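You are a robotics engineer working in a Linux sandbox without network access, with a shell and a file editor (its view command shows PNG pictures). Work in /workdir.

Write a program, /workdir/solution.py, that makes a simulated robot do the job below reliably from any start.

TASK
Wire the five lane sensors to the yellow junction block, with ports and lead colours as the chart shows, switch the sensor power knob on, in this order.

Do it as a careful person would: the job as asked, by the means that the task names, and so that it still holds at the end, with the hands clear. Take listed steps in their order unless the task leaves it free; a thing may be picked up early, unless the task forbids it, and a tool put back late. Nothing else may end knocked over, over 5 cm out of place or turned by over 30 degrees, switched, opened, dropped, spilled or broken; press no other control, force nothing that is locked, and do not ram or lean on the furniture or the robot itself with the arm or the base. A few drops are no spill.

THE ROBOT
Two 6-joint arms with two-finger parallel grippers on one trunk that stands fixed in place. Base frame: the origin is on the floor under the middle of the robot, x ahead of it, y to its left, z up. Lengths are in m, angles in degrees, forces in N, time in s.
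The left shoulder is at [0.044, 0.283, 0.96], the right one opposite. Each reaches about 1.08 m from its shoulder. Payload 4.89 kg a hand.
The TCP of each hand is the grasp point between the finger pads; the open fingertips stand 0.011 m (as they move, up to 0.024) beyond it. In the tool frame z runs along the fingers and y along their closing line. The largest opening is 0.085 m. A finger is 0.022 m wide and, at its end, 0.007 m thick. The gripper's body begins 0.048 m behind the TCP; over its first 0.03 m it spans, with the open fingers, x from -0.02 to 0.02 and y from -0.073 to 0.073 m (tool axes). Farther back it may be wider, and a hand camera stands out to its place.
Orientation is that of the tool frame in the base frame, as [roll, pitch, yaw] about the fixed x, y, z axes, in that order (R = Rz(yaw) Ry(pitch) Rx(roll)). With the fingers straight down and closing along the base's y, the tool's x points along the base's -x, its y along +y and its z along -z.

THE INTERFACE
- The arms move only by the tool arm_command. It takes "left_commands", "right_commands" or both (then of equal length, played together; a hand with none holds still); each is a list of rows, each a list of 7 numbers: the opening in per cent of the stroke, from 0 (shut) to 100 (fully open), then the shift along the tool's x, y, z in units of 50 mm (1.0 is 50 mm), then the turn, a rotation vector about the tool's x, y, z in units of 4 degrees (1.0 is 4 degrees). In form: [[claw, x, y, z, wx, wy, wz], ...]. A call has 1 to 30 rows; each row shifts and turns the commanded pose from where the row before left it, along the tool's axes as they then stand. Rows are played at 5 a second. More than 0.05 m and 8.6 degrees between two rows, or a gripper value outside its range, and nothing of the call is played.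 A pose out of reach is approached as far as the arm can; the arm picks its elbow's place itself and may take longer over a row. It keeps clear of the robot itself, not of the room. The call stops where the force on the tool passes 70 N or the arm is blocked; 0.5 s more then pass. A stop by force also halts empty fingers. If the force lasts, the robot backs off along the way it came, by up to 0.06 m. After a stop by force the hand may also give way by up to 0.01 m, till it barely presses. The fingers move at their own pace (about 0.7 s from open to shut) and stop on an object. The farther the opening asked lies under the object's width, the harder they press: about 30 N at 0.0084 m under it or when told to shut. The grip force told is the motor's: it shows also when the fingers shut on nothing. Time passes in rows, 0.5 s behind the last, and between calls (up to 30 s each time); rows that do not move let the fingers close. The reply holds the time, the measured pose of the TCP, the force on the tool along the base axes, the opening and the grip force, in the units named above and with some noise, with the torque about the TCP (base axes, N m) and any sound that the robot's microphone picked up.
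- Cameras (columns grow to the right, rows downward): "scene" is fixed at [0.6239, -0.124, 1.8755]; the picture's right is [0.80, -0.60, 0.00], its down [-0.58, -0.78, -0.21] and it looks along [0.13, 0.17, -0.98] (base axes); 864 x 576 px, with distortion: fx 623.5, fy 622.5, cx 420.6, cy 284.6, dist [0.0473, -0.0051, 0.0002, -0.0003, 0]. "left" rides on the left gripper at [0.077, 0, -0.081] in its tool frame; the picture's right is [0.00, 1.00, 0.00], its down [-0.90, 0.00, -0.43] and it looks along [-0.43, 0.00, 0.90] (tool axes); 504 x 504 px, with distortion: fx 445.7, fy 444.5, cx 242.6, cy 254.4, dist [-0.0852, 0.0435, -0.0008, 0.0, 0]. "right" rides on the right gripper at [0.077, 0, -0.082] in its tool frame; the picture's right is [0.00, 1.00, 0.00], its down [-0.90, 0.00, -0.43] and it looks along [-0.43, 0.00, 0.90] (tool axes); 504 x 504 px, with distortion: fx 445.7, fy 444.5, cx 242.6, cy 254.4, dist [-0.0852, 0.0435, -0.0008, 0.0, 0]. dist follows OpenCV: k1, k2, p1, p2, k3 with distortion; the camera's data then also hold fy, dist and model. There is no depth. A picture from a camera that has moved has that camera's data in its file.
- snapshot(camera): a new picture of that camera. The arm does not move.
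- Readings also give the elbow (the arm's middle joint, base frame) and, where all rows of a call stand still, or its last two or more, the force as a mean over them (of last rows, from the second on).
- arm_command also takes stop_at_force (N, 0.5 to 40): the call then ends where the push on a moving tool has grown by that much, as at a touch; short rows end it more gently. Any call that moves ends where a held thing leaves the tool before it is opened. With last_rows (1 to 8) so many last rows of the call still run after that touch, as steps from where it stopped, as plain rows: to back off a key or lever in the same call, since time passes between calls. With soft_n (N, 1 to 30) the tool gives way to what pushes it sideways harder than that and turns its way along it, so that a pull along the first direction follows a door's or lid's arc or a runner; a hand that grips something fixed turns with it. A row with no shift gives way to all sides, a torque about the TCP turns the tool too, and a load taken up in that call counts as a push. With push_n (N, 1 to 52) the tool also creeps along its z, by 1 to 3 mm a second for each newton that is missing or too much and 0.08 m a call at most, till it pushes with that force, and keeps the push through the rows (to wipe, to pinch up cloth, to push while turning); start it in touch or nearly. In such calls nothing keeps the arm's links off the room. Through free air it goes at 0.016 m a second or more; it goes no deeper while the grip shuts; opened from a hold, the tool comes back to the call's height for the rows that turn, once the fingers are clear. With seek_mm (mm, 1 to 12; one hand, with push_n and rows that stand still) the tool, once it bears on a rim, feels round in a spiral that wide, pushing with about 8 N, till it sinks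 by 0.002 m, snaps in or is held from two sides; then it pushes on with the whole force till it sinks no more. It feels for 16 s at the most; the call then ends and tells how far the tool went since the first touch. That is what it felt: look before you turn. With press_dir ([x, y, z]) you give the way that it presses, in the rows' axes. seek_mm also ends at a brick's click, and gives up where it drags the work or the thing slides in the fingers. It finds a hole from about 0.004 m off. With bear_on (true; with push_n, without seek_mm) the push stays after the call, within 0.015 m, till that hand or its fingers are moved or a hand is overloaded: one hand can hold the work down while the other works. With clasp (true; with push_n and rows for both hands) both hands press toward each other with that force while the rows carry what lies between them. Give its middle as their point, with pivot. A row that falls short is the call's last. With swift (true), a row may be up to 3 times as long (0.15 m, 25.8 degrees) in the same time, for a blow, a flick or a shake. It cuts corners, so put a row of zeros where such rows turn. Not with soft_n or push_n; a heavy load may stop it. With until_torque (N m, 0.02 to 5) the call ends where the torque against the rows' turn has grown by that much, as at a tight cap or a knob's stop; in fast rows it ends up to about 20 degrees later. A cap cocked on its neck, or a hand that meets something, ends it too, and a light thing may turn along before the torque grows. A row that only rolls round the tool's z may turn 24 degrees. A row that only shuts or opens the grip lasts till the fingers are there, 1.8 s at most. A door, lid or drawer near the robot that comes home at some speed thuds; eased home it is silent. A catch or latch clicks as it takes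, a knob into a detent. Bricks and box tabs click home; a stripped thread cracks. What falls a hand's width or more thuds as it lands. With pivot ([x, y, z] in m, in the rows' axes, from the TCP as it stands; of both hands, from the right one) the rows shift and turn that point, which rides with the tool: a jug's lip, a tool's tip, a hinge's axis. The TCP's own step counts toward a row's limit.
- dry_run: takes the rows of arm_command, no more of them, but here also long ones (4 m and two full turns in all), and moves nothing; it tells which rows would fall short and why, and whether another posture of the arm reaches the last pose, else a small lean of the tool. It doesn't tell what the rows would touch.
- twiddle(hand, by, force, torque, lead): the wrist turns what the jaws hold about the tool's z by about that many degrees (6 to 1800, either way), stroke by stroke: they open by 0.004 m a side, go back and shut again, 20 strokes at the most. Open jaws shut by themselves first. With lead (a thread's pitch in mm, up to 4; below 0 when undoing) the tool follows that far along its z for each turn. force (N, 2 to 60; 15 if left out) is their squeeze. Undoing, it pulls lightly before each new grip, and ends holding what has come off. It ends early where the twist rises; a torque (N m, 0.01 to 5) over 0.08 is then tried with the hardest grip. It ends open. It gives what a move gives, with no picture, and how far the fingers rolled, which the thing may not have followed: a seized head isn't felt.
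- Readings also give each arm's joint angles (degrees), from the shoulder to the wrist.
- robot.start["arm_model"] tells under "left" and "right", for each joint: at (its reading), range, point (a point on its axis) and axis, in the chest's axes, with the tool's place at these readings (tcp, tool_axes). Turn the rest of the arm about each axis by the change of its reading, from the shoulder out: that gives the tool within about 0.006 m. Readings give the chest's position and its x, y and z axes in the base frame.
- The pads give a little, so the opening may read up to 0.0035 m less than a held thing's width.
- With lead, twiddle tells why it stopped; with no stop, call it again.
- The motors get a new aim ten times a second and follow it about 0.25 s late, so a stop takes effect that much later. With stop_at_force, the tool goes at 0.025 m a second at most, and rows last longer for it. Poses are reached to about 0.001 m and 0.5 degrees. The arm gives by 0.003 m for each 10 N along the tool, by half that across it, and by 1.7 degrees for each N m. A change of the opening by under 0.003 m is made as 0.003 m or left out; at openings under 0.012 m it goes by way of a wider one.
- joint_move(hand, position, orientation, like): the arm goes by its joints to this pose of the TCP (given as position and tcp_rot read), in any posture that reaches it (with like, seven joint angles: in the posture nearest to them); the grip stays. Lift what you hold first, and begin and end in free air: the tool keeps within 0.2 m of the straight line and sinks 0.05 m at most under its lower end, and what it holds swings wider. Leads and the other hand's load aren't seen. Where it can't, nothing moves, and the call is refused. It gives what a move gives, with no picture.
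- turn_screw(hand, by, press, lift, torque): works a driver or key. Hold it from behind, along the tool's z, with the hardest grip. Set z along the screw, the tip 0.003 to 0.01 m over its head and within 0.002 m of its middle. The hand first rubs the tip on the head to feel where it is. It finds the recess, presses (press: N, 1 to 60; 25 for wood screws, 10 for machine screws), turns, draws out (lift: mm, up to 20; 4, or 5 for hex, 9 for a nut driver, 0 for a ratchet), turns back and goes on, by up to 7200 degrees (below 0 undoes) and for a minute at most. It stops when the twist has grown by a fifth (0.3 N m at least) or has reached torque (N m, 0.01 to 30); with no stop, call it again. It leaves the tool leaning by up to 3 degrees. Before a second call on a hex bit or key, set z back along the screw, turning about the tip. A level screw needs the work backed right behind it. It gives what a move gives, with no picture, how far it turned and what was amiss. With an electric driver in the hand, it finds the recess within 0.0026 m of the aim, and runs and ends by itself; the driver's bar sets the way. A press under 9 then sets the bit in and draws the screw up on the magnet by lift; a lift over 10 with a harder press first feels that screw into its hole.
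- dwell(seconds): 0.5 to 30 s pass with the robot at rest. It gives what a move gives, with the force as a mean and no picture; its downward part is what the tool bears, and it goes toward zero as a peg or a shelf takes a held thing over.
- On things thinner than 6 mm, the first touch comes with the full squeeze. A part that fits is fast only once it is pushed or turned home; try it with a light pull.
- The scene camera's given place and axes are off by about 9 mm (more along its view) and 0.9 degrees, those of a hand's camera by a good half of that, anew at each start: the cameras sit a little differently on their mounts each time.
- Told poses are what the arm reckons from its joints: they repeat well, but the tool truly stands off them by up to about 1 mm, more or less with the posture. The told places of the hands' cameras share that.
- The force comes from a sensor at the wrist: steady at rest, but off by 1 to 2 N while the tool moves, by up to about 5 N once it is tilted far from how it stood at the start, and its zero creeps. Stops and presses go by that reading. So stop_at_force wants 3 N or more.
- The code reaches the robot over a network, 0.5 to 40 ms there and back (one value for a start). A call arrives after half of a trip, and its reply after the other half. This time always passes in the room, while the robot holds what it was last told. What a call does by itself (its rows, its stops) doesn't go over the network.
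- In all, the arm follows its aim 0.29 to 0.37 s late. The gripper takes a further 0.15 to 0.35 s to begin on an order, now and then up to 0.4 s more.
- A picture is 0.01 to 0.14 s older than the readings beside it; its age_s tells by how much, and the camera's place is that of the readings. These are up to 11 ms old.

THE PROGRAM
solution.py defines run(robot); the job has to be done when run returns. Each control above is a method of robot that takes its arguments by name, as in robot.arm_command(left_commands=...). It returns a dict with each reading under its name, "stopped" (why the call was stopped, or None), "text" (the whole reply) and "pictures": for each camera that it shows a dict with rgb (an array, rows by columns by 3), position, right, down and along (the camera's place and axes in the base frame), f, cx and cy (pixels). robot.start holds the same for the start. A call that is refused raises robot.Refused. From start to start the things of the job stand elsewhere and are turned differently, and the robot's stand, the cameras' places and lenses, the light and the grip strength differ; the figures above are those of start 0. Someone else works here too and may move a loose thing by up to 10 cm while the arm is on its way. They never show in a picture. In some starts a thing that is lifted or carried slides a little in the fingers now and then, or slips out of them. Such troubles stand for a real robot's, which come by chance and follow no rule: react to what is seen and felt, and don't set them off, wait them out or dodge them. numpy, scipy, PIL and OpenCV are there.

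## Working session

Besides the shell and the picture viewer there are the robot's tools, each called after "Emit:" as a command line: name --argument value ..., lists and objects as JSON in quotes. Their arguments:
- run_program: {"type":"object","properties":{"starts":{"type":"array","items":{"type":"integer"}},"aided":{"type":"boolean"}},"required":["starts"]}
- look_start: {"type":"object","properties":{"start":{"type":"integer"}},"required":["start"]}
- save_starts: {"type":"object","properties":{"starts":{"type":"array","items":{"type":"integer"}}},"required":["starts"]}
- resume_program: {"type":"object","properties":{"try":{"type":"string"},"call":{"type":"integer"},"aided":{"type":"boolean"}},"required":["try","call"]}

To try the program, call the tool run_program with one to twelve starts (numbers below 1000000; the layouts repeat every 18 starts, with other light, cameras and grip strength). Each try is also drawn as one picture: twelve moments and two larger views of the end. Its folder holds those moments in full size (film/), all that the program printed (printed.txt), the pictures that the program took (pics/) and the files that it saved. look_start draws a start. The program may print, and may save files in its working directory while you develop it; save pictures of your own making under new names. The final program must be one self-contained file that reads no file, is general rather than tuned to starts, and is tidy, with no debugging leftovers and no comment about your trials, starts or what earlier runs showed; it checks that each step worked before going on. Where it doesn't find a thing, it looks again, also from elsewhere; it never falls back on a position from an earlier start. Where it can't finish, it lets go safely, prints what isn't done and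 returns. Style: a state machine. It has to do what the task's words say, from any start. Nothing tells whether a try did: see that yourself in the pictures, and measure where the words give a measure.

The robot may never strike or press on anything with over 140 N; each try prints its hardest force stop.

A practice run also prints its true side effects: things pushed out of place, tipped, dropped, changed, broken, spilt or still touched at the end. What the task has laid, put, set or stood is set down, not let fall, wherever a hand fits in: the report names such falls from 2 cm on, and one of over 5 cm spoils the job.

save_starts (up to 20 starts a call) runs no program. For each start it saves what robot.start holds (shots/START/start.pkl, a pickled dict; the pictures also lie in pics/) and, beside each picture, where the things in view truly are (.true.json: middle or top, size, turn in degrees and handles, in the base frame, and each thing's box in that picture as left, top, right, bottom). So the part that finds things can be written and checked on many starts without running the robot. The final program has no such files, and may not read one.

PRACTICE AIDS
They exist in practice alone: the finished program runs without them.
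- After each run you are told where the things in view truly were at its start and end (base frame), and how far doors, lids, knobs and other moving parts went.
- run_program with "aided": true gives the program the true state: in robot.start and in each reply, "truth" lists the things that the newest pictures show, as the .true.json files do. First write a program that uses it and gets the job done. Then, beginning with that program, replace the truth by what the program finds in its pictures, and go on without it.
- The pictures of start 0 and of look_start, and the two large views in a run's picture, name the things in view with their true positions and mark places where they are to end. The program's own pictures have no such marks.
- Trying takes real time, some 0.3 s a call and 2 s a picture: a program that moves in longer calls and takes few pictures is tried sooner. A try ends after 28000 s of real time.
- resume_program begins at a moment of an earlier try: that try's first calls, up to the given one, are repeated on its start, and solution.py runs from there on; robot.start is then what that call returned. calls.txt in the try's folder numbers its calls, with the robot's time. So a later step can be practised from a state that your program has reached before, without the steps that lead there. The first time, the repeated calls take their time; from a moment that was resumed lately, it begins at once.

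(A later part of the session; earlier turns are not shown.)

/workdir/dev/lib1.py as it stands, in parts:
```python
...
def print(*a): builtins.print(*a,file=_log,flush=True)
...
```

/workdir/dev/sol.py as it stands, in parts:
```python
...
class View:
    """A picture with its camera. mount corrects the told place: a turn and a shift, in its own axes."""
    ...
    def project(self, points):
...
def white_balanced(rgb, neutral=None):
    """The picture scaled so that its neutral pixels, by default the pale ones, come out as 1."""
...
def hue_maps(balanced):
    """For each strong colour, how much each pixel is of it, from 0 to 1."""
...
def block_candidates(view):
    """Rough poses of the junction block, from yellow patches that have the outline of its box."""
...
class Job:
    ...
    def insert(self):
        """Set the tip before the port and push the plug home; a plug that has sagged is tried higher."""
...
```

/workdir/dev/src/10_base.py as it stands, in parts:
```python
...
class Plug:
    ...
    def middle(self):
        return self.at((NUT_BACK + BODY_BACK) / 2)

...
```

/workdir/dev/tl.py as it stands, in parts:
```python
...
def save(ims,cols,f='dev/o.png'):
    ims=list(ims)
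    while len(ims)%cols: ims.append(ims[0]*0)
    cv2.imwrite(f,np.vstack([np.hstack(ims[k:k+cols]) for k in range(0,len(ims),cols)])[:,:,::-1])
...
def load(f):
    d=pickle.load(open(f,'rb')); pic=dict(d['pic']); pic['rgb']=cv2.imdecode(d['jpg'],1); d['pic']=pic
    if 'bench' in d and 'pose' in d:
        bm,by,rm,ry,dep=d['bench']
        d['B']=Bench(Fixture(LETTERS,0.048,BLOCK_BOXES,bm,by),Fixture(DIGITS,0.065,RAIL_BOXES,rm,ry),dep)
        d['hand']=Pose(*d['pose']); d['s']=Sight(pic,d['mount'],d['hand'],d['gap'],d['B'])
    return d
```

Emit:
run_program --starts '[2,4,5,7,8,9,11,17]' --aided true

```text
start 2: the program ran to its end; ended at 30 s after 24 calls; force stops 0; side effects: none; picture: runs/009_start2/film.png
truly, at the start (base frame, m): yellow lead middle [0.664, 0.226, 0.743]; yellow plug middle [0.698, 0.567, 0.747], turned 2.0 degrees; yellow plug middle [0.63, -0.115, 0.747], turned 0.0 degrees; red lead middle [0.76, 0.073, 0.744]; red plug middle [0.669, 0.407, 0.748], turned -153.0 degrees; red plug middle [0.797, -0.263, 0.747], turned -20.0 degrees; blue lead middle [0.673, 0.134, 0.743]; blue plug middle [0.71, 0.473, 0.747], turned 177.0 degrees; blue plug middle [0.638, -0.206, 0.747], turned -2.0 degrees; green lead middle [0.81, 0.112, 0.743]; green plug middle [0.745, 0.459, 0.747], turned 125.0 degrees; green plug middle [0.865, -0.237, 0.747], turned 95.0 degrees; grey lead middle [0.751, 0.082, 0.744]; grey plug middle [0.792, 0.421, 0.747], turned 174.0 degrees; grey plug middle [0.754, -0.259, 0.747], turned 6.0 degrees; sensor power knob middle [0.918, -0.025, 0.829], turned to 0.0 degrees (shut 0.0, open 90.0)
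truly, at the end (base frame, m): yellow lead middle [0.664, 0.226, 0.743]; yellow plug middle [0.698, 0.567, 0.747], turned 2.0 degrees; yellow plug middle [0.63, -0.115, 0.747], turned 0.0 degrees; red lead middle [0.76, 0.073, 0.744]; red plug middle [0.669, 0.407, 0.748], turned -153.0 degrees; red plug middle [0.797, -0.263, 0.747], turned -20.0 degrees; blue lead middle [0.673, 0.134, 0.743]; blue plug middle [0.71, 0.473, 0.747], turned 177.0 degrees; blue plug middle [0.638, -0.206, 0.747], turned -2.0 degrees; green lead middle [0.81, 0.112, 0.743]; green plug middle [0.745, 0.459, 0.747], turned 125.0 degrees; green plug middle [0.865, -0.237, 0.747], turned 95.0 degrees; grey lead middle [0.751, 0.082, 0.744]; grey plug middle [0.792, 0.421, 0.747], turned 174.0 degrees; grey plug middle [0.754, -0.259, 0.747], turned 6.0 degrees; sensor power knob middle [0.918, -0.025, 0.829], turned to 0.0 degrees (shut 0.0, open 90.0)
truly, parts that move: sensor power knob turns from 0 (shut) to 90 (open) degrees: 0 at the start, 0 to 0 on the way, 0 at the end
Stopped: the junction block and the sensors weren't both found.
Not done: no lead is plugged in.
Not done: the power is not on.

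start 4: the program ran to its end; ended at 568 s after 297 calls; force stops 0; side effects: none; picture: runs/009_start4/film.png
truly, at the start (base frame, m): yellow lead middle [0.603, 0.247, 0.743]; yellow plug middle [0.609, 0.59, 0.747], turned 5.0 degrees; yellow plug middle [0.597, -0.095, 0.747], turned 4.0 degrees; red lead middle [0.633, 0.167, 0.743]; red plug middle [0.654, 0.521, 0.747], turned 0.0 degrees; red plug middle [0.613, -0.187, 0.747], turned -1.0 degrees; blue lead middle [0.696, 0.228, 0.743]; blue plug middle [0.711, 0.57, 0.747], turned 10.0 degrees; blue plug middle [0.683, -0.114, 0.747], turned 1.0 degrees; green lead middle [0.807, 0.108, 0.743]; green plug middle [0.801, 0.462, 0.747], turned 2.0 degrees; green plug middle [0.813, -0.246, 0.747], turned -179.0 degrees; grey lead middle [0.785, 0.255, 0.744]; grey plug middle [0.761, 0.595, 0.747], turned 5.0 degrees; grey plug middle [0.851, -0.076, 0.747], turned -155.0 degrees; sensor power knob middle [0.918, 0.025, 0.829], turned to 0.0 degrees (shut 0.0, open 90.0)
truly, at the end (base frame, m): yellow lead middle [0.728, 0.202, 0.759]; yellow plug middle [0.853, 0.45, 0.78], turned 70.0 degrees; yellow plug middle [0.853, -0.047, 0.78], turned 11.0 degrees; red lead middle [0.71, 0.273, 0.754]; red plug middle [0.853, 0.515, 0.78], turned -84.0 degrees; red plug middle [0.853, 0.049, 0.78], turned 110.0 degrees; blue lead middle [0.671, 0.14, 0.748]; blue plug middle [0.853, 0.32, 0.78], turned -77.0 degrees; blue plug middle [0.697, -0.172, 0.748], turned -161.0 degrees; green lead middle [0.779, 0.121, 0.753]; green plug middle [0.853, 0.255, 0.78], turned -88.0 degrees; green plug middle [0.853, 0.097, 0.78], turned -90.0 degrees; grey lead middle [0.75, 0.21,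 0.749]; grey plug middle [0.853, 0.385, 0.78], turned 77.0 degrees; grey plug middle [0.857, -0.083, 0.748], turned -162.0 degrees; sensor power knob middle [0.918, 0.025, 0.829], turned to 0.0 degrees (shut 0.0, open 90.0)
truly, parts that move: sensor power knob turns from 0 (shut) to 90 (open) degrees: 0 at the start, 0 to 0 on the way, 0 at the end
Stopped: the grey lead at junction port A didn't succeed.
Not done: the grey lead at junction port A.
Not done: the blue lead at junction port F.
Not done: the power is not on.

start 5: the program ran to its end; ended at 607 s after 285 calls; force stops 0; side effects: none; picture: runs/009_start5/film.png
truly, at the start (base frame, m): yellow lead middle [0.615, -0.084, 0.745]; yellow plug middle [0.614, 0.258, 0.747], turned -8.0 degrees; yellow plug middle [0.615, -0.426, 0.747], turned 177.0 degrees; red lead middle [0.699, 0.136, 0.743]; red plug middle [0.675, 0.49, 0.747], turned 7.0 degrees; red plug middle [0.724, -0.217, 0.747], turned 7.0 degrees; blue lead middle [0.615, 0.0, 0.743]; blue plug middle [0.648, 0.336, 0.747], turned -6.0 degrees; blue plug middle [0.654, -0.338, 0.747], turned 17.0 degrees; green lead middle [0.802, -0.056, 0.743]; green plug middle [0.742, 0.294, 0.747], turned 180.0 degrees; green plug middle [0.869, -0.403, 0.747], turned -170.0 degrees; grey lead middle [0.822, 0.11, 0.743]; grey plug middle [0.796, 0.452, 0.747], turned 177.0 degrees; grey plug middle [0.862, -0.229, 0.747], turned 178.0 degrees; sensor power knob middle [0.918, -0.125, 0.829], turned to 0.0 degrees (shut 0.0, open 90.0)
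truly, at the end (base frame, m): yellow lead middle [0.681, 0.049, 0.754]; yellow plug middle [0.853, 0.3, 0.78], turned 88.0 degrees; yellow plug middle [0.618, -0.284, 0.748], turned -7.0 degrees; red lead middle [0.716, 0.132, 0.753]; red plug middle [0.853, 0.365, 0.78], turned -89.0 degrees; red plug middle [0.853, -0.101, 0.78], turned 94.0 degrees; blue lead middle [0.643, -0.023, 0.748]; blue plug middle [0.853, 0.17, 0.78], turned 79.0 degrees; blue plug middle [0.651, -0.329, 0.748], turned -167.0 degrees; green lead middle [0.687, -0.006, 0.753]; green plug middle [0.853, 0.105, 0.78], turned -80.0 degrees; green plug middle [0.853, -0.053, 0.78], turned -91.0 degrees; grey lead middle [0.782, 0.049, 0.749]; grey plug middle [0.853, 0.235, 0.78], turned 89.0 degrees; grey plug middle [0.86, -0.254, 0.748], turned 175.0 degrees; sensor power knob middle [0.918, -0.125, 0.829], turned to 0.0 degrees (shut 0.0, open 90.0)
truly, parts that move: sensor power knob turns from 0 (shut) to 90 (open) degrees: 0 at the start, 0 to 0 on the way, 0 at the end
Stopped: the grey lead at junction port A didn't succeed.
Not done: the yellow lead at junction port E.
Not done: the grey lead at junction port A.
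Not done: the blue lead at junction port F.
Not done: the power is not on.

start 7: the program ran to its end; ended at 583 s after 296 calls; force stops 0; side effects: none; picture: runs/009_start7/film.png
truly, at the start (base frame, m): yellow lead middle [0.651, -0.063, 0.743]; yellow plug middle [0.64, 0.279, 0.747], turned 51.0 degrees; yellow plug middle [0.676, -0.404, 0.747], turned 5.0 degrees; red lead middle [0.756, 0.115, 0.744]; red plug middle [0.705, 0.466, 0.747], turned 16.0 degrees; red plug middle [0.832, -0.229, 0.748], turned -137.0 degrees; blue lead middle [0.708, 0.032, 0.743]; blue plug middle [0.708, 0.371, 0.747], turned 76.0 degrees; blue plug middle [0.762, -0.303, 0.747], turned 35.0 degrees; green lead middle [0.816, 0.008, 0.743]; green plug middle [0.816, 0.363, 0.747], turned 170.0 degrees; green plug middle [0.818, -0.346, 0.747], turned 171.0 degrees; grey lead middle [0.779, -0.028, 0.743]; grey plug middle [0.779, 0.314, 0.747], turned 174.0 degrees; grey plug middle [0.785, -0.37, 0.747], turned 168.0 degrees; sensor power knob middle [0.918, -0.125, 0.829], turned to 0.0 degrees (shut 0.0, open 90.0)
truly, at the end (base frame, m): yellow lead middle [0.732, 0.044, 0.756]; yellow plug middle [0.853, 0.3, 0.78], turned 46.0 degrees; yellow plug middle [0.853, -0.197, 0.78], turned -43.0 degrees; red lead middle [0.738, 0.109, 0.757]; red plug middle [0.853, 0.364, 0.78], turned -85.0 degrees; red plug middle [0.853, -0.101, 0.78], turned -65.0 degrees; blue lead middle [0.708, -0.036, 0.754]; blue plug middle [0.853, 0.17, 0.78], turned -87.0 degrees; blue plug middle [0.853, -0.245, 0.78], turned -61.0 degrees; green lead middle [0.772, 0.092, 0.759]; green plug middle [0.853, 0.105, 0.78], turned -89.0 degrees; green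 plug middle [0.853, -0.053, 0.78], turned -88.0 degrees; grey lead middle [0.741, 0.056, 0.756]; grey plug middle [0.853, 0.235, 0.779], turned -70.0 degrees; grey plug middle [0.853, -0.005, 0.78], turned 70.0 degrees; sensor power knob middle [0.918, -0.125, 0.829], turned to 90.0 degrees (shut 0.0, open 90.0)
truly, parts that move: sensor power knob turns from 0 (shut) to 90 (open) degrees: 0 at the start, 0 to 90 on the way, 90 at the end
All five sensors are wired and the power is on.

start 8: the program ran to its end; ended at 29 s after 24 calls; force stops 0; side effects: none; picture: runs/009_start8/film.png
truly, at the start (base frame, m): yellow lead middle [0.611, 0.015, 0.743]; yellow plug middle [0.625, 0.357, 0.747], turned 3.0 degrees; yellow plug middle [0.597, -0.328, 0.747], turned 2.0 degrees; red lead middle [0.72, -0.079, 0.743]; red plug middle [0.67, 0.261, 0.748], turned 2.0 degrees; red plug middle [0.774, -0.421, 0.748], turned 6.0 degrees; blue lead middle [0.804, 0.095, 0.743]; blue plug middle [0.801, 0.429, 0.748], turned 43.0 degrees; blue plug middle [0.816, -0.243, 0.748], turned 28.0 degrees; green lead middle [0.715, -0.014, 0.743]; green plug middle [0.748, 0.338, 0.747], turned 166.0 degrees; green plug middle [0.681, -0.367, 0.747], turned 120.0 degrees; grey lead middle [0.79, -0.012, 0.744]; grey plug middle [0.819, 0.329, 0.748], turned 171.0 degrees; grey plug middle [0.788, -0.355, 0.748], turned 9.0 degrees; sensor power knob middle [0.918, -0.175, 0.829], turned to 0.0 degrees (shut 0.0, open 90.0)
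truly, at the end (base frame, m): yellow lead middle [0.611, 0.015, 0.743]; yellow plug middle [0.625, 0.357, 0.747], turned 3.0 degrees; yellow plug middle [0.597, -0.328, 0.747], turned 2.0 degrees; red lead middle [0.72, -0.079, 0.743]; red plug middle [0.67, 0.261, 0.748], turned 2.0 degrees; red plug middle [0.774, -0.421, 0.748], turned 6.0 degrees; blue lead middle [0.804, 0.095, 0.743]; blue plug middle [0.801, 0.429, 0.748], turned 43.0 degrees; blue plug middle [0.816, -0.243, 0.748], turned 28.0 degrees; green lead middle [0.715, -0.014, 0.743]; green plug middle [0.748, 0.338, 0.747], turned 166.0 degrees; green plug middle [0.681, -0.367, 0.747], turned 120.0 degrees; grey lead middle [0.79, -0.012, 0.744]; grey plug middle [0.819, 0.329, 0.748], turned 171.0 degrees; grey plug middle [0.788, -0.355, 0.748], turned 9.0 degrees; sensor power knob middle [0.918, -0.175, 0.829], turned to 0.0 degrees (shut 0.0, open 90.0)
truly, parts that move: sensor power knob turns from 0 (shut) to 90 (open) degrees: 0 at the start, 0 to 0 on the way, 0 at the end
Stopped: the junction block and the sensors weren't both found.
Not done: no lead is plugged in.
Not done: the power is not on.

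start 9: the program ran to its end; ended at 584 s after 288 calls; force stops 0; side effects: none; picture: runs/009_start9/film.png
truly, at the start (base frame, m): yellow lead middle [0.725, -0.122, 0.744]; yellow plug middle [0.711, 0.214, 0.748], turned 10.0 degrees; yellow plug middle [0.674, -0.459, 0.747], turned 162.0 degrees; red lead middle [0.611, -0.004, 0.743]; red plug middle [0.618, 0.351, 0.747], turned 2.0 degrees; red plug middle [0.604, -0.358, 0.747], turned 1.0 degrees; blue lead middle [0.677, 0.034, 0.743]; blue plug middle [0.66, 0.376, 0.747], turned 13.0 degrees; blue plug middle [0.699, -0.307, 0.752], turned 112.0 degrees; green lead middle [0.798, -0.081, 0.744]; green plug middle [0.748, 0.255, 0.747], turned -9.0 degrees; green plug middle [0.847, -0.423, 0.747], turned -172.0 degrees; grey lead middle [0.807, -0.018, 0.743]; grey plug middle [0.812, 0.31, 0.747], turned 43.0 degrees; grey plug middle [0.801, -0.336, 0.747], turned -156.0 degrees; sensor power knob middle [0.918, -0.175, 0.829], turned to 0.0 degrees (shut 0.0, open 90.0)
truly, at the end (base frame, m): yellow lead middle [0.742, -0.012, 0.753]; yellow plug middle [0.853, 0.25, 0.78], turned -53.0 degrees; yellow plug middle [0.853, -0.247, 0.78], turned -89.0 degrees; red lead middle [0.712, 0.067, 0.757]; red plug middle [0.853, 0.315, 0.78], turned -88.0 degrees; red plug middle [0.853, -0.151, 0.78], turned 36.0 degrees; blue lead middle [0.715, -0.064, 0.755]; blue plug middle [0.853, 0.12, 0.78], turned -68.0 degrees; blue plug middle [0.853, -0.295, 0.78], turned -91.0 degrees; green lead middle [0.714, -0.022, 0.754]; green plug middle [0.853, 0.055, 0.78], turned -88.0 degrees; green plug middle [0.853, -0.103, 0.78], turned 63.0 degrees; grey lead middle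 [0.754, 0.034, 0.757]; grey plug middle [0.853, 0.185, 0.78], turned -89.0 degrees; grey plug middle [0.853, -0.055, 0.78], turned -98.0 degrees; sensor power knob middle [0.918, -0.175, 0.829], turned to 90.0 degrees (shut 0.0, open 90.0)
truly, parts that move: sensor power knob turns from 0 (shut) to 90 (open) degrees: 0 at the start, 0 to 90 on the way, 90 at the end
All five sensors are wired and the power is on.

start 11: the program ran to its end; ended at 608 s after 310 calls; force stops 0; side effects: none; picture: runs/009_start11/film.png
truly, at the start (base frame, m): yellow lead middle [0.618, -0.008, 0.743]; yellow plug middle [0.627, 0.335, 0.747], turned 2.0 degrees; yellow plug middle [0.608, -0.351, 0.747], turned 8.0 degrees; red lead middle [0.745, 0.134, 0.743]; red plug middle [0.77, 0.488, 0.747], turned -1.0 degrees; red plug middle [0.721, -0.219, 0.747], turned -1.0 degrees; blue lead middle [0.69, 0.108, 0.743]; blue plug middle [0.698, 0.45, 0.747], turned 4.0 degrees; blue plug middle [0.684, -0.235, 0.747], turned 10.0 degrees; green lead middle [0.654, -0.05, 0.743]; green plug middle [0.641, 0.303, 0.747], turned 179.0 degrees; green plug middle [0.648, -0.404, 0.747], turned -2.0 degrees; grey lead middle [0.765, -0.039, 0.743]; grey plug middle [0.795, 0.302, 0.747], turned 169.0 degrees; grey plug middle [0.737, -0.38, 0.747], turned 171.0 degrees; sensor power knob middle [0.918, -0.125, 0.829], turned to 0.0 degrees (shut 0.0, open 90.0)
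truly, at the end (base frame, m): yellow lead middle [0.728, 0.047, 0.759]; yellow plug middle [0.853, 0.3, 0.78], turned -67.0 degrees; yellow plug middle [0.853, -0.197, 0.78], turned -77.0 degrees; red lead middle [0.721, 0.129, 0.753]; red plug middle [0.853, 0.365, 0.78], turned -88.0 degrees; red plug middle [0.853, -0.101, 0.78], turned 88.0 degrees; blue lead middle [0.712, -0.024, 0.754]; blue plug middle [0.853, 0.17, 0.78], turned -39.0 degrees; blue plug middle [0.853, -0.245, 0.78], turned 111.0 degrees; green lead middle [0.677, 0.036, 0.755]; green plug middle [0.853, 0.105, 0.78], turned -87.0 degrees; green plug middle [0.853, -0.053, 0.78], turned 91.0 degrees; grey lead middle [0.689, 0.116, 0.753]; grey plug middle [0.853, 0.235, 0.78], turned -89.0 degrees; grey plug middle [0.853, -0.005, 0.78], turned -106.0 degrees; sensor power knob middle [0.918, -0.125, 0.829], turned to 90.0 degrees (shut 0.0, open 90.0)
truly, parts that move: sensor power knob turns from 0 (shut) to 90 (open) degrees: 0 at the start, 0 to 90 on the way, 90 at the end
All five sensors are wired and the power is on.

start 17: the program ran to its end; ended at 614 s after 316 calls; force stops 0; side effects: none; picture: runs/009_start17/film.png
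truly, at the start (base frame, m): yellow lead middle [0.744, 0.003, 0.744]; yellow plug middle [0.831, 0.325, 0.747], turned -33.0 degrees; yellow plug middle [0.701, -0.333, 0.747], turned 16.0 degrees; red lead middle [0.641, 0.055, 0.743]; red plug middle [0.646, 0.41, 0.747], turned 3.0 degrees; red plug middle [0.637, -0.299, 0.747], turned 2.0 degrees; blue lead middle [0.822, 0.222, 0.743]; blue plug middle [0.808, 0.564, 0.747], turned -178.0 degrees; blue plug middle [0.842, -0.119, 0.747], turned 5.0 degrees; green lead middle [0.793, 0.145, 0.743]; green plug middle [0.748, 0.493, 0.747], turned -178.0 degrees; green plug middle [0.841, -0.204, 0.747], turned -178.0 degrees; grey lead middle [0.787, 0.134, 0.744]; grey plug middle [0.798, 0.476, 0.747], turned -2.0 degrees; grey plug middle [0.779, -0.208, 0.747], turned 176.0 degrees; sensor power knob middle [0.918, -0.075, 0.829], turned to 0.0 degrees (shut 0.0, open 90.0)
truly, at the end (base frame, m): yellow lead middle [0.736, 0.087, 0.754]; yellow plug middle [0.853, 0.35, 0.78], turned 92.0 degrees; yellow plug middle [0.853, -0.147, 0.78], turned -101.0 degrees; red lead middle [0.712, 0.161, 0.755]; red plug middle [0.853, 0.415, 0.78], turned -78.0 degrees; red plug middle [0.853, -0.051, 0.78], turned 63.0 degrees; blue lead middle [0.825, 0.148, 0.751]; blue plug middle [0.853, 0.22, 0.78], turned 89.0 degrees; blue plug middle [0.835, -0.13, 0.748], turned -177.0 degrees; green lead middle [0.783, 0.133, 0.762]; green plug middle [0.853, 0.155, 0.78], turned 95.0 degrees; green plug middle [0.853, -0.003, 0.78], turned -90.0 degrees; grey lead middle [0.732, 0.159, 0.758]; grey plug middle [0.853, 0.285, 0.78], turned -89.0 degrees; grey plug middle [0.853, 0.045, 0.78], turned -92.0 degrees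; sensor power knob middle [0.918, -0.075, 0.829], turned to 0.0 degrees (shut 0.0, open 90.0)
truly, parts that move: sensor power knob turns from 0 (shut) to 90 (open) degrees: 0 at the start, 0 to 0 on the way, 0 at the end
Stopped: the blue lead at junction port F didn't succeed.
Not done: the blue lead at junction port F.
Not done: the power is not on.
```

```bash
cd /workdir; python dev/seq.py 009; cat runs/009_start2/log.txt | head -30;  grep -h "hold gap" runs/009_*/log.txt | awk '{$1="";print}' | cut -c1-100 | head -80
```

```text
009_start2 30 END cpu 3 |  GIVEUP
009_start4 568 END cpu 29 |  5:pci B:pci 4:pci C:pci 3:pci 2:pci A:.DRAW!g!d A:.DRAW 1:pci E:pci A:.DRAW A:.DRAW A:.DRAW A:.DRAW A:.DRAW A:.DRAW A:.DRAW A:.DRAW A:.DRAW A:.DRAW GIVEUP
009_start5 606 END cpu 49 |  5:pci B:pci 4:pci C:pci 2:pci 3:pci A:.DRAW 1:pci E:p!g!d A:.DRAW A:.DRAW A:.DRAW A:.DRAW A:.DRAW A:.DRAW A:.DRAW A:.DRAW A:.DRAW A:.DRAW A:.DRAW GIVEUP
009_start7 582 END cpu 24 |  5:p!g!d A:pci B:pci C:pci 2:pci E:pci F:pci 4:pci 3:pci 1:pci 5:pci VERIFY K K
009_start8 29 END cpu 3 |  GIVEUP
009_start9 584 END cpu 23 |  5:pci A:pci B:pci 4:pci C:pci 2:pci 3:pci 1:pcir F:pci E:pci VERIFY K K
009_start11 608 END cpu 33 |  A:pci B:pci 5: 4:pci C:pci 3:pci E:pci F:pci 5:.DRAW(g3.6) 5:pci 2:pci 1:pci VERIFY K K
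009_start17 614 END cpu 32 |  5:pci A:pci 4:pci B:pci C:pci 2:pci 3:pci 1:pci F:.DRAW E:pci F:.DRAW F:.DRAW F:.DRAW F:.DRAW F:.DRAW F:.DRAW F:.DRAW F:.DRAW F:.DRAW F:.DRAW F:.DRAW GIVEUP
0 == LOCATE  call 0
0     pic p001_locate_scene
0     pic p002_locate_right
8     pic p003_locate_right
10     pic p004_locate_right
12     pic p005_locate_right
12   measured None [0. 0. 0.] [0. 0. 0.]
12     pic p006_locate_left
16 == LOCATE  call 12
16     pic p007_locate_scene
16     pic p008_locate_right
16     pic p009_locate_left
20 == LOCATE  call 17
20     pic p010_locate_scene
20     pic p011_locate_right
20     pic p012_locate_left
24 == LOCATE  call 22
24 == GIVE_UP  call 22
24 == PARK  call 22
30 END cpu 3
 hold gap 0.0149 along -20.1 depth 5.2 y 0.0 lean 8 err [ 0.4 -0.3 -0.1] [90]
 hold gap 0.0149 along -20.2 depth 4.6 y 0.0 lean 8 err [-0.7 -0.3 -0.2] [90]
 hold gap 0.0149 along -20.2 depth 4.8 y 0.0 lean 8 err [-0.1 -0.4 -0.2] [90]
 hold gap 0.0149 along -20.6 depth 4.8 y 0.0 lean 7 err [-0.1 0.4 -0.1] [91]
 hold gap 0.0149 along -21.0 depth 5.3 y 0.0 lean 0 err [-0.1 0.5 -0.2] [90]
 hold gap 0.0149 along -20.6 depth 5.3 y 0.0 lean 8 err [-1. -0.2 -0.6] [90]
 hold gap 0.0149 along -19.6 depth 5.4 y 0.0 lean 8 err [-0.9 0. -0.1] [90]
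 hold gap 0.0149 along -20.2 depth 4.9 y 0.0 lean 8 err [-0.7 -0.4 -0.1] [90]
 hold gap 0.0149 along -19.3 depth 4.7 y 0.0 lean 8 err [-0.5 -0.5 -0.7] [90]
 hold gap 0.0149 along -20.3 depth 5.3 y 0.0 lean 8 err [ 0. -0.1 0.1] [90]
 hold gap 0.0147 along -19.0 depth 4.5 y 0.0 lean 8 err [-1.3 0.3 -0.9] [90]
 hold gap 0.0147 along -20.1 depth 4.9 y 0.0 lean 8 err [-0.8 -0.1 -1.1] [90]
 hold gap 0.0147 along -20.2 depth 5.1 y 0.0 lean 8 err [-1.9 -0.5 -0.9] [90]
 hold gap 0.0147 along -20.6 depth 2.6 y 0.0 lean -0 err [-0.8 -0. -0.8] [90]
 hold gap 0.0147 along -19.6 depth 5.6 y 0.0 lean 8 err [-1.1 -0.1 -0.2] [90]
 hold gap 0.0147 along -24.1 depth 3.5 y 0.0 lean 8 err [-0.1 -0.5 -1.6] [87]
 hold gap 0.0147 along -20.0 depth 4.9 y 0.0 lean 8 err [-0.4 -0. -0.6] [90]
 hold gap 0.0147 along -19.8 depth 5.1 y 0.0 lean 8 err [-1.8 -0. -0.9] [90]
 hold gap 0.0147 along -20.4 depth 5.3 y 0.0 lean 8 err [-1.1 0.4 -0.3] [90]
 hold gap 0.0148 along -20.6 depth 5.0 y 0.0 lean 8 err [-1. 0.4 0. ] [90]
 hold gap 0.0148 along -20.4 depth 4.7 y 0.0 lean 8 err [-0.3 0. -0.9] [90]
 hold gap 0.0148 along -19.8 depth 5.2 y 0.0 lean 8 err [-1.3 -0. -0.7] [90]
 hold gap 0.0148 along -20.3 depth 5.0 y 0.0 lean 8 err [-1.2 -0.2 -1.2] [90]
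 hold gap 0.0148 along -20.2 depth 4.8 y 0.0 lean 8 err [ 0.4 -0.1 -1.5] [90]
 hold gap 0.0148 along -20.0 depth 4.6 y 0.0 lean 8 err [-1.6 0.2 -0.3] [90]
 hold gap 0.0148 along -19.2 depth 4.9 y 0.0 lean 8 err [-0.9 -0.3 -0.8] [91]
 hold gap 0.0148 along -20.6 depth 5.1 y 0.0 lean 8 err [-1. 0.3 -0.3] [90]
 hold gap 0.0152 along -19.6 depth 4.4 y 0.0 lean 8 err [-1.4 -0.9 -0.4] [90]
 hold gap 0.0148 along -19.6 depth 4.4 y 0.0 lean 8 err [-0.9 0.4 -0.6] [90]
 hold gap 0.0148 along -19.7 depth 5.0 y 0.0 lean 8 err [-1.7 -0.2 -0.4] [90]
 hold gap 0.0148 along -19.9 depth 5.0 y 0.0 lean 8 err [-1.3 0.6 -0.5] [90]
 hold gap 0.0148 along -19.4 depth 4.9 y 0.0 lean 8 err [-1. -0.8 -1.1] [90]
 hold gap 0.0152 along -20.6 depth 5.0 y 0.0 lean 8 err [-0.5 -0.5 -0.4] [90]
 hold gap 0.0148 along -19.0 depth 4.6 y 0.0 lean 8 err [-1.2 -0.1 -0.4] [91]
 hold gap 0.0148 along -19.5 depth 5.1 y 0.0 lean 8 err [-0.2 -0. 0.5] [90]
 hold gap 0.0148 along -20.0 depth 4.7 y 0.0 lean 8 err [-0.8 -0.4 0.4] [90]
 hold gap 0.0148 along -20.2 depth 3.5 y 0.0 lean 16 err [-0.7 -0.3 0.6] [90]
 hold gap 0.0152 along -19.7 depth 5.4 y 0.0 lean 8 err [-1.4 -0.2 0.6] [90]
 hold gap 0.0152 along -19.6 depth 4.3 y 0.0 lean 8 err [-0.5 0.3 0.8] [90]
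 hold gap 0.0148 along -19.7 depth 4.8 y 0.0 lean 8 err [-0.8 0.3 0.4] [90]
 hold gap 0.0148 along -19.5 depth 5.0 y 0.0 lean 8 err [-0.7 -0. 0.3] [90]
 hold gap 0.0148 along -24.5 depth 2.7 y 0.0 lean -0 err [0.4 0.1 0.5] [90]
 hold gap 0.0148 along -20.2 depth 5.0 y 0.0 lean 8 err [-0.8 0.3 0.9] [91]
 hold gap 0.0148 along -19.9 depth 4.7 y 0.0 lean 8 err [-1.2 0.5 0.8] [90]
 hold gap 0.0148 along -20.1 depth 4.8 y 0.0 lean 8 err [-0.9 0.2 0.9] [90]
 hold gap 0.0152 along -20.5 depth 4.9 y 0.0 lean 8 err [ 0.2 -0.1 0.3] [90]
 hold gap 0.0148 along -19.4 depth 4.7 y 0.0 lean 8 err [-0.1 -0.6 -0. ] [91]
 hold gap 0.0148 along -19.0 depth 4.9 y 0.0 lean 8 err [-0.7 0.4 0.3] [91]
 hold gap 0.0148 along -20.1 depth 4.4 y 0.0 lean 8 err [-0.6 -0.1 0.7] [90]
 hold gap 0.0148 along -19.4 depth 4.6 y 0.0 lean 8 err [-0.7 0.1 0.5] [90]
 hold gap 0.0148 along -20.0 depth 4.5 y 0.0 lean 8 err [-0.5 0.1 -0.2] [90]
 hold gap 0.0148 along -20.4 depth 4.5 y 0.0 lean 8 err [-0.4 0.5 1.3] [96]
 hold gap 0.0148 along -19.4 depth 5.0 y 0.0 lean 8 err [ 1.7 -0.2 0.8] [91]
 hold gap 0.0148 along -19.7 depth 4.9 y 0.0 lean 8 err [-0.4 -0.3 0.9] [91]
```

```bash
cd /workdir && cat runs/009_start8/log.txt | head -12; python - <<'EOF'
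import sys; sys.path.insert(0,'dev')
from tl import *
ims=[]
for st in (2,8):
    for f in sorted(glob.glob(f'runs/009_start{st}/p00[1-4]*.pkl')):
        d=load(f); v=View(d['pic']); c=block_candidates(v)
        print(f,[(b.middle.round(3),round(b.yaw,1)) for b in c])
        ims.append(cv2.resize(v.rgb,(504,504)) if v.rgb.shape[0]==504 else cv2.resize(v.rgb[:,:576],(504,504)))
save([cv2.resize(i,(400,400),interpolation=cv2.INTER_AREA) for i in ims],4)
EOF
```

```text
0 == LOCATE  call 0
0     pic p001_locate_scene
0     pic p002_locate_right
0     pic p003_locate_left
4 == LOCATE  call 5
4     pic p004_locate_scene
4     pic p005_locate_right
11     pic p006_locate_right
13     pic p007_locate_right
16     pic p008_locate_right
16   measured None [0. 0. 0.] [0. 0. 0.]
16     pic p009_locate_left
runs/009_start2/p001_locate_scene.pkl []
runs/009_start2/p002_locate_right.pkl [(array([ 1.002, -0.044,  0.663]), np.float64(0.1))]
runs/009_start2/p003_locate_right.pkl []
runs/009_start2/p004_locate_right.pkl []
runs/009_start8/p001_locate_scene.pkl []
runs/009_start8/p002_locate_right.pkl []
runs/009_start8/p003_locate_left.pkl []
runs/009_start8/p004_locate_scene.pkl []
```

View /workdir/dev/o.png

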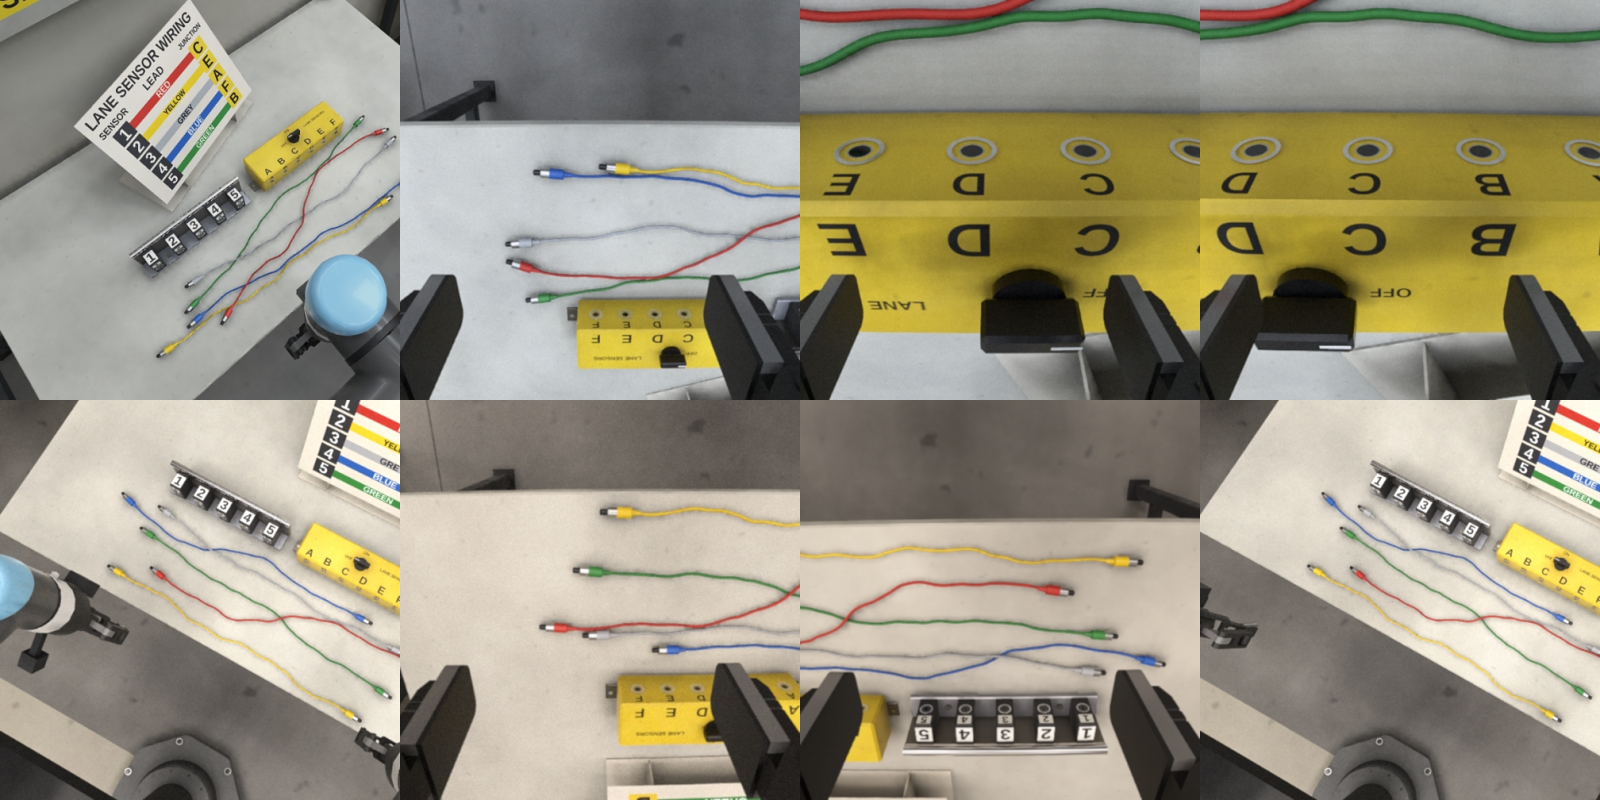

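```bash
cd /workdir && cat > dev/t6.py <<'EOF'
import sys; sys.path.insert(0,'dev')
from tl import *
import sol
ims=[]
for i in range(38):
    s=pickle.load(open(f'shots/{i}/start.pkl','rb')); T=json.load(open(f'shots/{i}/pics/000_scene.true.json'))['things']
    ky=[t for t in T if 'knob' in t['name']][0]['pivot'][1]
    v=View(s['pictures']['scene']); c=block_candidates(v)
    print(i,[((b.middle-[0.87,ky,0.78])*1000).round().astype(int).tolist()+[int(b.yaw)] for b in c],end='; ')
    if not c:
        y=hue_maps(white_balanced(v.rgb))['yellow']; p=v.project(np.array([0.91,ky,0.8])).astype(int)
        crop=lambda im: cv2.getRectSubPix(im,(260,260),(float(p[0]),float(p[1])))
        ims+= [crop(v.rgb),crop((np.dstack([y,y,y>0.9])*255).astype(np.uint8))]
if ims: save(ims,6)
EOF
python dev/t6.py
```

```text
0 [[19, 3, -5, 0]]; 1 [[2, 32, -16, 0]]; 2 []; 3 [[30, 36, -53, -1]]; 4 [[25, 1, -17, 0]]; 5 [[25, -4, -14, 0]]; 6 [[60, -31, -82, -1]]; 7 []; 8 []; 9 [[25, -27, -40, -1]]; 10 []; 11 []; 12 [[25, -2, -6, 0]]; 13 [[7, -1, -1, 0]]; 14 []; 15 [[26, -8, -33, 0]]; 16 []; 17 [[19, -19, -35, -2]]; 18 []; 19 [[22, 4, -6, 0]]; 20 []; 21 [[13, 24, -40, 0]]; 22 [[48, -30, -88, -1]]; 23 []; 24 []; 25 [[10, -51, -33, 0]]; 26 [[14, -8, -38, 0]]; 27 []; 28 [[50, -14, -59, -1]]; 29 []; 30 [[-5, 11, -10, 0]]; 31 []; 32 [[41, 3, -38, -1]]; 33 [[28, -13, -35, 0]]; 34 [[25, 24, -42, 0]]; 35 [[34, 4, -38, -1]]; 36 []; 37 [[16, 4, -18, 0]]; 
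```

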